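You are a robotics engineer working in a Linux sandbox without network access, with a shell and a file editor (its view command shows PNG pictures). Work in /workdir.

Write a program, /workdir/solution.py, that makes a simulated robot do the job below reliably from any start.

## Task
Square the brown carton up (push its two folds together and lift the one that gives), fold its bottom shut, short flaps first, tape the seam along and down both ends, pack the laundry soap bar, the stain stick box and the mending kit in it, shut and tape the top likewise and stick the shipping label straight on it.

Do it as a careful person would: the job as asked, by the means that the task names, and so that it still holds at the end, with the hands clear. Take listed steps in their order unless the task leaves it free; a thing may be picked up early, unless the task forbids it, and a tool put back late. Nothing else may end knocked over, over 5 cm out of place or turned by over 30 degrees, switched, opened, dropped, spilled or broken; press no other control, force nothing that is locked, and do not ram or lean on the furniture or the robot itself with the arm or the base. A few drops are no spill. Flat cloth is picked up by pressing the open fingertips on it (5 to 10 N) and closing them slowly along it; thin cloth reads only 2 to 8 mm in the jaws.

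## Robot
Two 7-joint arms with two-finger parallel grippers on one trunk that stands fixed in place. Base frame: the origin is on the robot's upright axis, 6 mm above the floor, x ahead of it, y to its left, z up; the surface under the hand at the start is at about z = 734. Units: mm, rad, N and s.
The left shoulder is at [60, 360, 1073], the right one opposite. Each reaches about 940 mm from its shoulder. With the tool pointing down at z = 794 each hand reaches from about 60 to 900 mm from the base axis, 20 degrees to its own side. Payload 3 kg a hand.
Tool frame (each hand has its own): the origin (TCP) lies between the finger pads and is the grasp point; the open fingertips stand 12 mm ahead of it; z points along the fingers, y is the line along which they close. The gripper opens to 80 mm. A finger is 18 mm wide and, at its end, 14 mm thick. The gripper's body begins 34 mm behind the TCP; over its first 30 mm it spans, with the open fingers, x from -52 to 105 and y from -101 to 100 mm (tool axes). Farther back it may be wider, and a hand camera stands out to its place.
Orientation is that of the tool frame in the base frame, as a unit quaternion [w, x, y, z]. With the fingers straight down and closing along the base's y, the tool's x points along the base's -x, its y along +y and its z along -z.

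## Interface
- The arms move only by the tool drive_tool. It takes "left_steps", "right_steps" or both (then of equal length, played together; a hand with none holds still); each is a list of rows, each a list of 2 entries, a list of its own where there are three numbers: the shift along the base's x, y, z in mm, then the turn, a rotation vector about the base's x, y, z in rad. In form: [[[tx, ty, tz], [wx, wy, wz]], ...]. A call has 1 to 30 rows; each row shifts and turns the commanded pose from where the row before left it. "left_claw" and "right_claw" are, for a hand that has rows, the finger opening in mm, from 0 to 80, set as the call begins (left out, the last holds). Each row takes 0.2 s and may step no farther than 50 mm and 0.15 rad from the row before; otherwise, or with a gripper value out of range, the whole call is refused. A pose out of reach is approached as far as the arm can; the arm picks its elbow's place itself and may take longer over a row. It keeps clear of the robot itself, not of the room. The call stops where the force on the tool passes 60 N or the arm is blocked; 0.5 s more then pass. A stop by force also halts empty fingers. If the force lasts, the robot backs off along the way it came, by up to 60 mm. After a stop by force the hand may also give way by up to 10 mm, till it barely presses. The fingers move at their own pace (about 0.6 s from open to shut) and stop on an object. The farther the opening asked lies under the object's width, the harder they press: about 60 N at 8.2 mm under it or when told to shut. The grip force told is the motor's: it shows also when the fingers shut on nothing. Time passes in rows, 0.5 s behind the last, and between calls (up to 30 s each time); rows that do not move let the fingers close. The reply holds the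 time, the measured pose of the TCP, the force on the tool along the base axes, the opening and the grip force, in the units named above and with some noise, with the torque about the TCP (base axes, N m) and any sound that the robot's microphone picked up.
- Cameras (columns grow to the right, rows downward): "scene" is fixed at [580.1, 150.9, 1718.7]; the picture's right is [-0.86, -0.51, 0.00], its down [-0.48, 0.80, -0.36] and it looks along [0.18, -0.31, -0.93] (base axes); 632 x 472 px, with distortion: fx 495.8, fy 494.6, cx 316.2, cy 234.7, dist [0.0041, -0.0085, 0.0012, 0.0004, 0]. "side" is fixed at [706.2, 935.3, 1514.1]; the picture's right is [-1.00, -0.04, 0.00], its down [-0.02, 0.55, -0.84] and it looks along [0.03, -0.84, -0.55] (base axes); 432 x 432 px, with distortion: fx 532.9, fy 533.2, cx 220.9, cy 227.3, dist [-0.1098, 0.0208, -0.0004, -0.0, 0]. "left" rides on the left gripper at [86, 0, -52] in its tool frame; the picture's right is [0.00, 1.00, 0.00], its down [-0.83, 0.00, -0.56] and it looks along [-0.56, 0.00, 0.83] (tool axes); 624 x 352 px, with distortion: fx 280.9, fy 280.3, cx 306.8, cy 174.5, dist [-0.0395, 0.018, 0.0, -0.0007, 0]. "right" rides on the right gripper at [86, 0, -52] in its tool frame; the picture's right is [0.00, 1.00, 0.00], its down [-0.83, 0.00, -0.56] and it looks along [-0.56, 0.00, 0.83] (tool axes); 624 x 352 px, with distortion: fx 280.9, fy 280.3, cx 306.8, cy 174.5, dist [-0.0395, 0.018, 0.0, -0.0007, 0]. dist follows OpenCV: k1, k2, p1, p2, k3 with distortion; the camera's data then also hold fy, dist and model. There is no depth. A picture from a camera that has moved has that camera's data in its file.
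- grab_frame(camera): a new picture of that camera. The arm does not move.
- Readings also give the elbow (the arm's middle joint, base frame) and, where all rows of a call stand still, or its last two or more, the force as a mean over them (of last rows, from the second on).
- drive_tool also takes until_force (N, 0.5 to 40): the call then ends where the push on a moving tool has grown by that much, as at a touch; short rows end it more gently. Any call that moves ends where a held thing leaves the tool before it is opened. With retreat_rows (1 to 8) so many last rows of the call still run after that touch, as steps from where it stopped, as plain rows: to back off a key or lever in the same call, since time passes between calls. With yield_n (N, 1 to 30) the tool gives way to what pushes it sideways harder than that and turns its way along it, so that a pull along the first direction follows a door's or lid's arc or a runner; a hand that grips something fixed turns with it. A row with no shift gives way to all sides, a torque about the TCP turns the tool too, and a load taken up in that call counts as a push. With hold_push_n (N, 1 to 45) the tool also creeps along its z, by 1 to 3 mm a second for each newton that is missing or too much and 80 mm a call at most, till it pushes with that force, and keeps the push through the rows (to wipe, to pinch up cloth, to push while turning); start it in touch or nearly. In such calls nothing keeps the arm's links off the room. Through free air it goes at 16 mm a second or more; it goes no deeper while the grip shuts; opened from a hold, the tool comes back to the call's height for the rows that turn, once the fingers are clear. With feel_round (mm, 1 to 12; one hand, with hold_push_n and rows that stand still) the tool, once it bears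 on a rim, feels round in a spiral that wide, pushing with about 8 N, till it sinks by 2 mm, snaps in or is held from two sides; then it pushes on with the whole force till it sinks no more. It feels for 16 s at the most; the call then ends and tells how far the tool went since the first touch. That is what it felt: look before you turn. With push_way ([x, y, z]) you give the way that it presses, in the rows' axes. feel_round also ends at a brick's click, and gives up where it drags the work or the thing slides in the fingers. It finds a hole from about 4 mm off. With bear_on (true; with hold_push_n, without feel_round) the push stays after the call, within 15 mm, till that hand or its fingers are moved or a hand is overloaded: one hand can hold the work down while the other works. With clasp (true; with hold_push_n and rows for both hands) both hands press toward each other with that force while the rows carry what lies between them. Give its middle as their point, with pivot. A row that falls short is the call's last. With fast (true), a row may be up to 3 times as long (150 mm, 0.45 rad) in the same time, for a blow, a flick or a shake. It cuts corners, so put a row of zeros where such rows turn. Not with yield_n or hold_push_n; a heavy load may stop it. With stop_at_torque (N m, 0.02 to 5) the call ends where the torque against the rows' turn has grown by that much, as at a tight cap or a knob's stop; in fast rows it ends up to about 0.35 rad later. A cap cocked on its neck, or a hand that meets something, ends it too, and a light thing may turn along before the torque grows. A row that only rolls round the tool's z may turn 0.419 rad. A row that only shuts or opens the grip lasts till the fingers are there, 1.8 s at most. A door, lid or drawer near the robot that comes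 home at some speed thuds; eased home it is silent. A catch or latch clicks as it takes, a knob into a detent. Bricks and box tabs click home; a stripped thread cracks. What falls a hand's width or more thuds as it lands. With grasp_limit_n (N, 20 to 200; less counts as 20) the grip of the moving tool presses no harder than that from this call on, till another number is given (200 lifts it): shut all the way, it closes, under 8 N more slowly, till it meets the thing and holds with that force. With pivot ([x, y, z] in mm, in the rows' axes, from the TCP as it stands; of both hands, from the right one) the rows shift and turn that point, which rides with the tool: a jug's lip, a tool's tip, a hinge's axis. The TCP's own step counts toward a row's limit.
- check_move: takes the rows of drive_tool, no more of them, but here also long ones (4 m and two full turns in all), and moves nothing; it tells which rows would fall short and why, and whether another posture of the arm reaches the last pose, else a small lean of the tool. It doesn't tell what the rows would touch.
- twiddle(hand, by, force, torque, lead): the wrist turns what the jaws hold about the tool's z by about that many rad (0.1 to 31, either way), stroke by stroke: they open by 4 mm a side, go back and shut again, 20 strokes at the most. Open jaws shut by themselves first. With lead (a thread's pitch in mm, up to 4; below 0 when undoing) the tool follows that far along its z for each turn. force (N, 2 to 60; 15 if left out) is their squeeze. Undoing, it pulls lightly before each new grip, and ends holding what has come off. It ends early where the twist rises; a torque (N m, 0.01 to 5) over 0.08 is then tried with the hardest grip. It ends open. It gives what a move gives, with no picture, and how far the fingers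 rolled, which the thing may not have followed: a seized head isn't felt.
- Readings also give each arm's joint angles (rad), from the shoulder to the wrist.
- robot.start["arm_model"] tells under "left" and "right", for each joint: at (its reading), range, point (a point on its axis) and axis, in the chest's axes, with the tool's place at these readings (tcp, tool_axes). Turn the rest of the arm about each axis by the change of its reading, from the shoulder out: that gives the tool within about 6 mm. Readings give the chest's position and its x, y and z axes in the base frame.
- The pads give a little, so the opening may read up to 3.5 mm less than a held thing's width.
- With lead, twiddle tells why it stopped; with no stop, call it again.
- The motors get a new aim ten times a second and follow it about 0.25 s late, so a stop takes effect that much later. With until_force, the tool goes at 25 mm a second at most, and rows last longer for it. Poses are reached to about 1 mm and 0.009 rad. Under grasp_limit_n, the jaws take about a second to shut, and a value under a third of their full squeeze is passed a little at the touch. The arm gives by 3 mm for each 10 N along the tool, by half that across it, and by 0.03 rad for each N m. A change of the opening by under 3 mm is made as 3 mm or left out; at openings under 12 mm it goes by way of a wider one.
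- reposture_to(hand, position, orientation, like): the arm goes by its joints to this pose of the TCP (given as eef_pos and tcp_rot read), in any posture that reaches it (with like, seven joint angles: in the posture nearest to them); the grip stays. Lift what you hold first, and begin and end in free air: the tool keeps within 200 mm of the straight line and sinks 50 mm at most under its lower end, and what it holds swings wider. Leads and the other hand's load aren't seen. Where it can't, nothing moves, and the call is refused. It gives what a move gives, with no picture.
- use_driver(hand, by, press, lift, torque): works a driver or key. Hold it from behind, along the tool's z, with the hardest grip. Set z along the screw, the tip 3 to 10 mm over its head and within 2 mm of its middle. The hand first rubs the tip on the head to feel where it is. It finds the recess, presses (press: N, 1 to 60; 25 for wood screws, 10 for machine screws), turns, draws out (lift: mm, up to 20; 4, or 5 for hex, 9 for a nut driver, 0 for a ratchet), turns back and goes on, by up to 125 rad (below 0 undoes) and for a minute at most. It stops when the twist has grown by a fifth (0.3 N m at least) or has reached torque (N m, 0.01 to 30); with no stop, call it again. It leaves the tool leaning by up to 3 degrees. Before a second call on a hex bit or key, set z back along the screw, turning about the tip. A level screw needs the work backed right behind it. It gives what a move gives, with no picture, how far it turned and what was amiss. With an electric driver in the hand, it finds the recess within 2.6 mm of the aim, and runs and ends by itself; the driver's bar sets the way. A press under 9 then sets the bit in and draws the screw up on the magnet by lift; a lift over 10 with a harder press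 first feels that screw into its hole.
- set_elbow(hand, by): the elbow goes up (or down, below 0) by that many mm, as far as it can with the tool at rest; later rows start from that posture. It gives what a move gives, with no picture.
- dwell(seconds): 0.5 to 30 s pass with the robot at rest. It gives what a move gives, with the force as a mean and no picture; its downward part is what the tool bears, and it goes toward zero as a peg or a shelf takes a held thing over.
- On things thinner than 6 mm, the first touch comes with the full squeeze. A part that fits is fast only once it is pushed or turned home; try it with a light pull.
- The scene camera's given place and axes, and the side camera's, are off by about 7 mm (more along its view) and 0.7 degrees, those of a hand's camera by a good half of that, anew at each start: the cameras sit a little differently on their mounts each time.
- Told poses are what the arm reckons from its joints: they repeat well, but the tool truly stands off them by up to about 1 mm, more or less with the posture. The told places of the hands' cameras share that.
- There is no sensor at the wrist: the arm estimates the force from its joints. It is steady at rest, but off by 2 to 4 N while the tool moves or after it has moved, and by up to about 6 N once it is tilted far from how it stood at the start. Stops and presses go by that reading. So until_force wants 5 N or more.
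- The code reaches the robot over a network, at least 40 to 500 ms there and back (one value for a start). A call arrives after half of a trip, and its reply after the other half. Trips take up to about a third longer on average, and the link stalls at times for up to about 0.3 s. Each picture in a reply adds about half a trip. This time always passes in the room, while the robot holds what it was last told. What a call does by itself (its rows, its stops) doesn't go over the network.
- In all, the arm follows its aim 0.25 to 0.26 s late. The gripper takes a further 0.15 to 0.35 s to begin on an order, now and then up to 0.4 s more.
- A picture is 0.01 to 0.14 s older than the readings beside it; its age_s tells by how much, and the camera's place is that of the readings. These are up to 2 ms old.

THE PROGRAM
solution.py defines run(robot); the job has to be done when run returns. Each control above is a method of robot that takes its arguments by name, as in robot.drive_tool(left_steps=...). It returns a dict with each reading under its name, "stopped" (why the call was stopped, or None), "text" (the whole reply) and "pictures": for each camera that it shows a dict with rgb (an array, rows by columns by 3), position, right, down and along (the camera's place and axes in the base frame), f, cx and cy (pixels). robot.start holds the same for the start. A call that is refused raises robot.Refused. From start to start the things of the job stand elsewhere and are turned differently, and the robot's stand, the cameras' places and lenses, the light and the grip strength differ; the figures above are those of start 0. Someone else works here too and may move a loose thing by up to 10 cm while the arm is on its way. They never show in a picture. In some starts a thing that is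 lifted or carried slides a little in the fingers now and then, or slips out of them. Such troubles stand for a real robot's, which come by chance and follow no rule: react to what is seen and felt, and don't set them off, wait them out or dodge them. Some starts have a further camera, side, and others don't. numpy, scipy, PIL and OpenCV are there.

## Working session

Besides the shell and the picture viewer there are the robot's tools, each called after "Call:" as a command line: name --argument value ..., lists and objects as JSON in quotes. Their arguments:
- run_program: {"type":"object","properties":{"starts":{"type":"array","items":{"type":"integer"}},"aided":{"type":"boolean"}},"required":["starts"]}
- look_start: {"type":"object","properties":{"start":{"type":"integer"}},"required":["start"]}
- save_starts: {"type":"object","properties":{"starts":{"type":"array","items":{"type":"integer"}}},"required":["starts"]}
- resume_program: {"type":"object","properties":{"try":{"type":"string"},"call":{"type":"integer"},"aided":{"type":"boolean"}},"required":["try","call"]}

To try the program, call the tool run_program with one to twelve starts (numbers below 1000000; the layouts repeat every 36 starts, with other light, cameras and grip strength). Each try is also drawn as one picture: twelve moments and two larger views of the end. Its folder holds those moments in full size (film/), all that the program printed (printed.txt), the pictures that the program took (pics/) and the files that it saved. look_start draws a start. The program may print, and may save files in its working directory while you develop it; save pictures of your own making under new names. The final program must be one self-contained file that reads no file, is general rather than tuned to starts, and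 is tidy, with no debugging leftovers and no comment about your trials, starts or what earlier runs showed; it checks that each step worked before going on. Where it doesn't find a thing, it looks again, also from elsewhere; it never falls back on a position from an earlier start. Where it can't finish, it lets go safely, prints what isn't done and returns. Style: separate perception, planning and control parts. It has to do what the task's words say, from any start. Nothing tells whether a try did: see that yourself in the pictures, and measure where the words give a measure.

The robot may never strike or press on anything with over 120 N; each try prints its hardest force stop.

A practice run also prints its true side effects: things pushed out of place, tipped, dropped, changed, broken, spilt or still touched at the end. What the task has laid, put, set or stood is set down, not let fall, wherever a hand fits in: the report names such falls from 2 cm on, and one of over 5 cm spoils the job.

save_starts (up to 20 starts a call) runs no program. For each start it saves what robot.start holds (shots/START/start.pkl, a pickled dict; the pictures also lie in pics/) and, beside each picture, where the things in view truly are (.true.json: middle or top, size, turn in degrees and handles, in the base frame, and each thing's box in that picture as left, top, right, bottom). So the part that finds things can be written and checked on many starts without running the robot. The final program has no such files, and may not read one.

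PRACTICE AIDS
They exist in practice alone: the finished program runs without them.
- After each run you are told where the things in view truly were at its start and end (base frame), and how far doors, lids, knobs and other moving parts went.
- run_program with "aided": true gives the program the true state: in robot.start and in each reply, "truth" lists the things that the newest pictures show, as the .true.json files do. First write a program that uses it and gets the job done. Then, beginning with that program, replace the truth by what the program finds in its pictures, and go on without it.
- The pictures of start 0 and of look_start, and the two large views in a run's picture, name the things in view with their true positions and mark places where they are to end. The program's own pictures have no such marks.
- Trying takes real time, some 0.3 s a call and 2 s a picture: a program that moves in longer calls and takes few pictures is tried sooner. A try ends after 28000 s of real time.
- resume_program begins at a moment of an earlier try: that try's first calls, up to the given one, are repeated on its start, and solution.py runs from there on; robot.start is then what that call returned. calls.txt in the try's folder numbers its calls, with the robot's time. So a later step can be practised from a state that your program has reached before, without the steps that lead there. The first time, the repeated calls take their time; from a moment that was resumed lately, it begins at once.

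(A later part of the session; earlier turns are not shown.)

View /tmp/m.png

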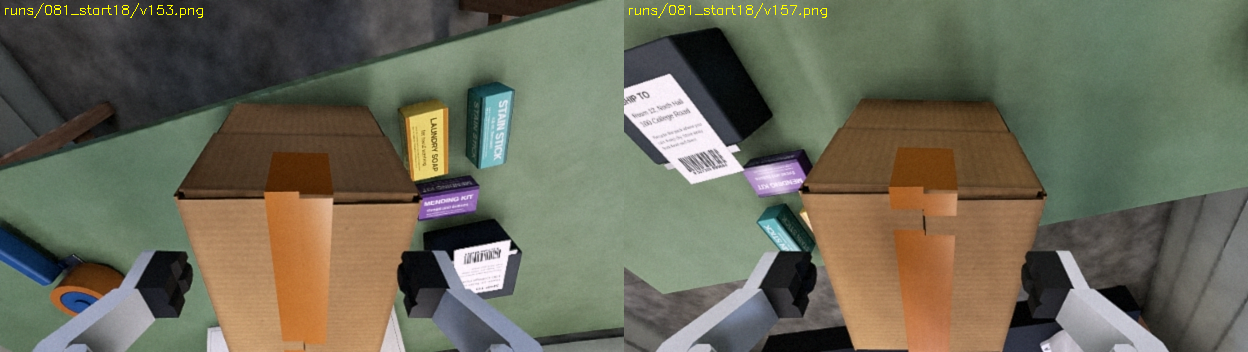

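```bash
cd /workdir; wc -l src/*.py; ls runs | tail -20
```

```text
   119 src/00_head.py
   540 src/10_vision.py
   216 src/20_poses.py
   632 src/25_plan.py
   360 src/30_control.py
   575 src/40_job.py
  2442 total
072_start14
072_start15
072_start16
072_start17
072_start18
072_start19
072_start20
072_start21
072_start23
072_start25
072_start3
073_start21
074_start18
075_start18
076_start18
077_start18
078_start18
079_start18
080_start18
081_start18
```

```bash
cd /workdir; grep -n "^def \|^class \|    def " src/*.py | cut -c1-150
```

```text
src/00_head.py:23:class Failure(Exception):
src/00_head.py:27:def vec(*values):
src/00_head.py:31:def unit(v):
src/00_head.py:35:def turn(rotvec):
src/00_head.py:39:def rotvec(matrix):
src/00_head.py:43:def wrap(angle, period=2 * np.pi):
src/00_head.py:47:def axes(z, x):
src/00_head.py:54:class Pose:
src/00_head.py:57:    def __init__(self, p, R=np.eye(3)):
src/00_head.py:60:    def __call__(self, *point):
src/00_head.py:63:    def __matmul__(self, other):
src/00_head.py:66:    def __add__(self, shift):
src/00_head.py:69:    def local(self, point):
src/00_head.py:72:    def inverse(self):
src/00_head.py:75:    def toward(self, other, part):
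src/00_head.py:79:    def yaw(self):
src/00_head.py:83:def flat(x, y, z, yaw):
src/00_head.py:87:def block(x, y, z):
src/00_head.py:92:def drum(x, y, radius, heights):
src/10_vision.py:26:def table_chroma(rgb):
src/10_vision.py:34:class View:
src/10_vision.py:37:    def __init__(self, picture, mount, gap, chroma):
src/10_vision.py:50:    def _beside_fingers(self, gap):
src/10_vision.py:58:    def _classify(self):
src/10_vision.py:70:    def evidence(self, stuff):
src/10_vision.py:81:    def camera(self):
src/10_vision.py:84:    def _to_pixels(self, points):
src/10_vision.py:92:    def project(self, points):
src/10_vision.py:96:    def on_level(self, pixel, z):
src/10_vision.py:103:    def at(self, image, points):
src/10_vision.py:106:    def blobs(self, colour, z, most=3):
src/10_vision.py:114:def sample(image, pixels):
src/10_vision.py:120:def coverage(parts, views):
src/10_vision.py:137:def search(model, guesses, steps, views):
src/10_vision.py:139:    def score(values):
src/10_vision.py:142:    def climb(values):
src/10_vision.py:156:def silhouette(parts, view):
src/10_vision.py:184:def find_edges(view, spots, normals, stuffs, reach):
src/10_vision.py:202:def fit(model, values, spreads, views, reaches=(9, 5, 3)):
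src/10_vision.py:214:        def misfit(scaled):
src/10_vision.py:225:def placed(parts, values, table):
src/10_vision.py:230:def good_parts(name):
src/10_vision.py:235:def flat_carton_parts():
src/10_vision.py:236:    def panel(half, left, right):
src/10_vision.py:244:def tube_parts(angle):
src/10_vision.py:252:def standing_parts(height, skew, long_flaps=(), short_flaps=()):
src/10_vision.py:271:def lying(down, parts):
src/10_vision.py:286:def locate(parts, guesses, views, table, step=8., least=.45):
src/10_vision.py:288:    def model(values):
src/10_vision.py:301:def guesses_at(points, anchor, yaws):
src/10_vision.py:306:def find_flat_carton(views, table):
src/10_vision.py:320:def sightings(views, colour, z, possible):
src/10_vision.py:325:def find(name, views, table, possible):
src/10_vision.py:334:def find_fallen(name, views, table, possible):
src/10_vision.py:339:        def climb(points, yaws):
src/10_vision.py:354:def ground_map(views, colour, points):
src/10_vision.py:360:def ground_grid(table):
src/10_vision.py:364:def find_table_top(views, table):
src/10_vision.py:373:def find_board(views, table):
src/10_vision.py:379:    def run(mask, first, last):
src/10_vision.py:382:    def members(angle):
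src/10_vision.py:395:def in_sight(name, pose, views):
src/10_vision.py:400:def track(name, pose, views):
src/10_vision.py:406:def filled(parts, views):
src/10_vision.py:411:def close_up(name, pose, view, lifted):
src/10_vision.py:413:    def moved(values):
src/10_vision.py:416:    def model(values):
src/10_vision.py:424:def held_label(root, views):
src/10_vision.py:426:    def model(values):
src/10_vision.py:434:def laid_label(views, carton):
src/10_vision.py:440:def calibrate(views, mounts, carton, table, height_doubt):
src/10_vision.py:442:    def model(values):
src/10_vision.py:453:def fit_tube(views, pose):
src/10_vision.py:455:    def model(values):
src/10_vision.py:468:def fit_standing(views, pose, height, long_flaps, short_flaps):
src/10_vision.py:470:    def model(values):
src/10_vision.py:482:def short_flap_angle(views, pose, height, side):
src/10_vision.py:484:    def contrast(angle, view, brightness):
src/10_vision.py:495:def tape_cover(views, carton, height):
src/10_vision.py:497:    def stands_out(view, grid, normal):
src/10_vision.py:511:def morph(image, operation, width):
src/10_vision.py:515:def patches(mask, grid):
src/10_vision.py:521:def seen_in_carton(name, view, carton):
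src/10_vision.py:526:    def shaped_like_soap(points):
src/20_poses.py:7:def sin(degrees):
src/20_poses.py:11:def cos(degrees):
src/20_poses.py:15:def tip(point, z, x):
src/20_poses.py:20:def at_left_fold(x, y, z, lean):
src/20_poses.py:26:def at_right_fold(x, y, z, lean):
src/20_poses.py:31:def raising(x, angle, slide, off=0.):
src/20_poses.py:44:def racking(x, angle, off=0., clear=None):
src/20_poses.py:50:def backing(x, angle, off=0.):
src/20_poses.py:55:def clasping(hand, half):
src/20_poses.py:60:def tumbling(start, goal, size, way, lift):
src/20_poses.py:66:def on_short_flap(hand, facing, height, angle):
src/20_poses.py:74:def on_long_flap(hand, height, angle, radius=55, lean=25):
src/20_poses.py:81:def pinching_flap(side, facing, height):
src/20_poses.py:85:def straddling(z):
src/20_poses.py:90:def steadying(hand, z, lean=14):
src/20_poses.py:96:def holding_gun(back, lean):
src/20_poses.py:100:def twisted(hold, angle):
src/20_poses.py:104:def swinging_gun(angle, facing, lean, side=1):
src/20_poses.py:109:def gun_flip(gun, place, facing, lean):
src/20_poses.py:116:def gun_at(x, z, tilt, y=0.):
src/20_poses.py:135:def pinching_label(x, z, slope, swing):
src/20_poses.py:140:def peeling(swing):
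src/20_poses.py:145:def label_root(swing):
src/20_poses.py:150:def laying(swing):
src/20_poses.py:160:def holding_good(name, lean):
src/20_poses.py:168:def eyeing_good(name):
src/20_poses.py:173:def in_carton(x, roll, z):
src/20_poses.py:178:def stowing(name, count, hand):
src/20_poses.py:192:def gathering(edge):
src/20_poses.py:198:def pressing(point, yaw, slant=0 * X):
src/20_poses.py:202:def toppling(top, way, yaw, slant):
src/20_poses.py:214:def viewing(target, azimuth, pitch, distance):
src/25_plan.py:23:def finger_balls(gap):
src/25_plan.py:28:def carried(balls, pose):
src/25_plan.py:32:def edge_balls(size, bottom):
src/25_plan.py:40:class Box(namedtuple("Box", "pose low high rounding", defaults=(0,))):
src/25_plan.py:41:    def distance(self, points):
src/25_plan.py:42:        def outside(beyond):
src/25_plan.py:50:class Scene:
src/25_plan.py:53:    def __init__(self):
src/25_plan.py:62:    def set_carton(self, pose, size):
src/25_plan.py:66:    def obstacles(self, *without):
src/25_plan.py:73:    def in_the_open(self, point):
src/25_plan.py:78:    def overhang(self, pose, size):
src/25_plan.py:84:class Arm:
src/25_plan.py:89:    def __init__(self, start, hand):
src/25_plan.py:97:    def forward(self, joints):
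src/25_plan.py:108:    def solve(self, places, rotations, joints, rounds):
src/25_plan.py:126:    def roll_to(self, rotations, joints):
src/25_plan.py:132:    def follow(self, places, rotations):
src/25_plan.py:143:    def _follow_from(self, seed, places, rotations):
src/25_plan.py:155:    def wrist_balls(self, joints):
src/25_plan.py:163:def stacked(ways):
src/25_plan.py:167:def slants(*leans):
src/25_plan.py:172:def shortfall(value, wanted):
src/25_plan.py:177:class Planner:
src/25_plan.py:183:    def __init__(self, start, scene):
src/25_plan.py:187:    def _room(self, centres, radii, obstacles, floor=True):
src/25_plan.py:191:    def _hand_room(self, stroke, places, rotations, obstacles, floor=True):
src/25_plan.py:193:        def centres(balls):
src/25_plan.py:202:    def _arm_cost(self, strokes, obstacles):
src/25_plan.py:212:    def choose(self, options, strokes_of, obstacles, cost_of=lambda option: 0, room=20, least=0):
src/25_plan.py:218:        def charge(batch, cost_of_strokes):
src/25_plan.py:224:        def hand_cost(strokes):
src/25_plan.py:240:    def _body_room(self, stroke, postures, obstacles):
src/25_plan.py:249:    def route(self, stroke, start, joints, obstacles):
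src/25_plan.py:275:    def can_swing(self, stroke, joints, wanted, obstacles):
src/25_plan.py:280:    def viewpoint(self, hand, target, azimuths, pitch, distance, obstacles):
src/25_plan.py:287:    def table_touch(self, is_bare):
src/25_plan.py:294:    def dragging_carton(self, shift):
src/25_plan.py:302:    def _squaring_strokes(self, carton, x, slide):
src/25_plan.py:308:    def squaring(self, shifts, without=()):
src/25_plan.py:313:        def strokes_of(option):
src/25_plan.py:320:        def cost_of(option):
src/25_plan.py:329:    def making_room(self):
src/25_plan.py:339:    def room_left_by(self, name, pose, strokes):
src/25_plan.py:344:    def _places(self, yaws, reach=(120, 150), pitch=30):
src/25_plan.py:350:    def _place_cost(self, pose, size):
src/25_plan.py:354:    def _footprint(self, *poses):
src/25_plan.py:357:    def _distance(self, hand, point):
src/25_plan.py:360:    def short_flap_facing(self, hand, pose):
src/25_plan.py:364:    def _short_flap_strokes(self, pose, height):
src/25_plan.py:368:    def _tumble_strokes(self, start, goal, size, way, contact, roll):
src/25_plan.py:378:    def standing_up(self):
src/25_plan.py:382:        def strokes_of(option):
src/25_plan.py:392:    def flipping(self, half, way=None):
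src/25_plan.py:401:    def tape_stroke(self, carton, height, hold):
src/25_plan.py:406:    def gun_grip(self):
src/25_plan.py:413:    def gun_flipping(self):
src/25_plan.py:418:        def strokes_of(option):
src/25_plan.py:422:        def cost_of(option):
src/25_plan.py:428:    def gun_aside(self, strokes):
src/25_plan.py:433:        def cost_of(place):
src/25_plan.py:440:    def taping_place(self, height):
src/25_plan.py:444:        def beside_gun(pose):
src/25_plan.py:451:        def cost_of(pose):
src/25_plan.py:456:        def best(places):
src/25_plan.py:464:    def gun_grip_apart(self):
src/25_plan.py:472:    def _room_beside(self, carton, height, stroke):
src/25_plan.py:476:    def packing_place(self):
src/25_plan.py:480:        def strokes_of(option):
src/25_plan.py:485:        def cost_of(option):
src/25_plan.py:495:    def turning(self, goal, height):
src/25_plan.py:500:        def way_of(via, angle):
src/25_plan.py:504:        def strokes_of(option):
src/25_plan.py:508:        def cost_of(way):
src/25_plan.py:525:    def _grip_stroke(self, hand, name, pose, end, lean, play):
src/25_plan.py:530:    def good_grip(self, hand, name):
src/25_plan.py:534:    def toppling(self, name):
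src/25_plan.py:543:        def strokes_of(option):
src/25_plan.py:551:    def dragging_free(self, packer, name):
src/25_plan.py:556:    def dragging_gun(self):
src/25_plan.py:558:        def strokes_there(gun, _):
src/25_plan.py:564:    def dragging_aside(self, name, strokes):
src/25_plan.py:569:    def _dragging(self, name, variants, strokes_there, cost_there):
src/25_plan.py:579:        def strokes_of(option):
src/25_plan.py:583:        def cost_of(option):
src/25_plan.py:587:        def press_of(option):
src/25_plan.py:592:        def press_cost(option):
src/25_plan.py:607:    def label_spot(self):
src/25_plan.py:610:    def labelling(self):
src/25_plan.py:612:        def strokes_of(swing):
src/25_plan.py:618:    def steadying_beside(self, obstacles):
src/25_plan.py:625:    def smoothing(self, label):
src/25_plan.py:627:        def strokes_of(option):
src/30_control.py:7:class Stopped(Failure):
src/30_control.py:11:class FellShort(Failure):
src/30_control.py:15:class Slipped(Failure):
src/30_control.py:19:def along(way, part):
src/30_control.py:25:def rows_between(start, goal, step, twist):
src/30_control.py:29:class Arms:
src/30_control.py:34:    def __init__(self, robot, planner):
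src/30_control.py:40:    def pose(self, hand):
src/30_control.py:44:    def force(self, hand):
src/30_control.py:47:    def joints(self, hand):
src/30_control.py:50:    def gap(self, hand):
src/30_control.py:53:    def squeeze(self, hand):
src/30_control.py:61:    def holds(self, hand):
src/30_control.py:64:    def idle(self):
src/30_control.py:68:    def _note(self, reading):
src/30_control.py:72:    def _on_aim(self, hand):
src/30_control.py:75:    def move(self, ways, step=45., twist=.14, rest=0, jaws=None, **options):
src/30_control.py:109:    def go(self, hand, *poses, **options):
src/30_control.py:112:    def shift(self, hands, by, **options):
src/30_control.py:115:    def jaws(self, hand, gap, limit=200):
src/30_control.py:118:    def _exact_gap(self, hand):
src/30_control.py:127:    def open_in_step(self, hand, wide):
src/30_control.py:135:    def grip_lightly(self, hand, width):
src/30_control.py:145:    def raise_elbow(self, hand):
src/30_control.py:151:    def wait(self, seconds):
src/30_control.py:155:    def press(self, hand, force, reach):
src/30_control.py:164:    def _reposture(self, hand, pose, joints):
src/30_control.py:170:    def obstacles(self, moving, without=()):
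src/30_control.py:175:    def _cross(self, strokes, without, twist, jaws):
src/30_control.py:187:    def travel(self, *strokes, above=0., without=(), twist=.14, open_jaws=True):
src/30_control.py:207:    def set_down(self, stroke, name):
src/30_control.py:215:    def parking(self, hand):
src/30_control.py:218:    def park(self):
src/30_control.py:222:class Eyes:
src/30_control.py:225:    def __init__(self, robot, arms):
src/30_control.py:231:    def snap(self, hand):
src/30_control.py:238:    def look(self, target, azimuths, pitch, distance):
src/30_control.py:247:    def survey(self):
src/30_control.py:266:    def _take_stock(self, views, height_doubt):
src/30_control.py:278:    def _touch_table(self, views):
src/30_control.py:291:    def update(self, views, *names):
src/30_control.py:305:    def lies_between_fingers(self, hand, name, pose):
src/30_control.py:313:    def hangs_well(self, hand, name, pose):
src/30_control.py:317:    def seek(self, name):
src/30_control.py:335:    def round_carton(self, height):
src/30_control.py:339:    def measure_standing(self, height, long_flaps=(), short_flaps=()):
src/30_control.py:350:    def laid_label(self):
src/30_control.py:353:    def taped(self, height):
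src/40_job.py:7:def needed(plan, what):
src/40_job.py:13:def both(frame, pose_of, stations):
src/40_job.py:17:class Job:
src/40_job.py:18:    def __init__(self, robot):
src/40_job.py:28:    def carton(self):
src/40_job.py:31:    def steps(self):
src/40_job.py:48:    def drag(self, name, plan):
src/40_job.py:59:    def lay_flat(self, name):
src/40_job.py:76:    def make_room(self):
src/40_job.py:94:    def look_over_flat_carton(self):
src/40_job.py:101:    def square_up(self):
src/40_job.py:110:    def open_out(self, x, slide):
src/40_job.py:112:        def folds(angles, off=0.):
src/40_job.py:126:    def set_creases(self, x):
src/40_job.py:148:    def rack_over(self, x, angle, hold):
src/40_job.py:158:    def tumble(self, plan, size):
src/40_job.py:164:        def clasp(middles, off):
src/40_job.py:167:        def squeeze():
src/40_job.py:184:    def stand_up(self):
src/40_job.py:189:    def turn_over(self):
src/40_job.py:198:    def swing_to(self, goal, height):
src/40_job.py:212:    def fold_short_flaps(self, height):
src/40_job.py:217:        def flaps(angles):
src/40_job.py:233:    def fold_long_flaps(self, height):
src/40_job.py:234:        def flaps(angles, radius=55):
src/40_job.py:250:    def free_gun(self):
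src/40_job.py:260:    def grip_gun(self):
src/40_job.py:278:    def put_gun(self, place, hold):
src/40_job.py:288:    def move_gun(self, place):
src/40_job.py:296:    def flip_gun(self, plan):
src/40_job.py:310:    def tape(self, height):
src/40_job.py:328:    def return_gun(self):
src/40_job.py:335:    def hold_flaps_shut(self, height):
src/40_job.py:342:    def run_tape(self, height, hold):
src/40_job.py:349:        def roll(stations, offset=0 * X, twist=0., step=4):
src/40_job.py:355:        def pried():
src/40_job.py:391:    def pack(self):
src/40_job.py:411:    def pack_good(self, name, plan, loose):
src/40_job.py:442:    def take_good(self, name, pose, grip, wide):
src/40_job.py:466:    def stow(self, name, way):
src/40_job.py:479:    def gather(self, packed):
src/40_job.py:498:    def look_inside(self):
src/40_job.py:503:    def stick_label(self):
src/40_job.py:512:    def take_label(self):
src/40_job.py:531:    def lay_label(self, way):
src/40_job.py:545:    def smooth_label(self, label):
src/40_job.py:553:    def withdraw(self):
src/40_job.py:566:def run(robot):
```

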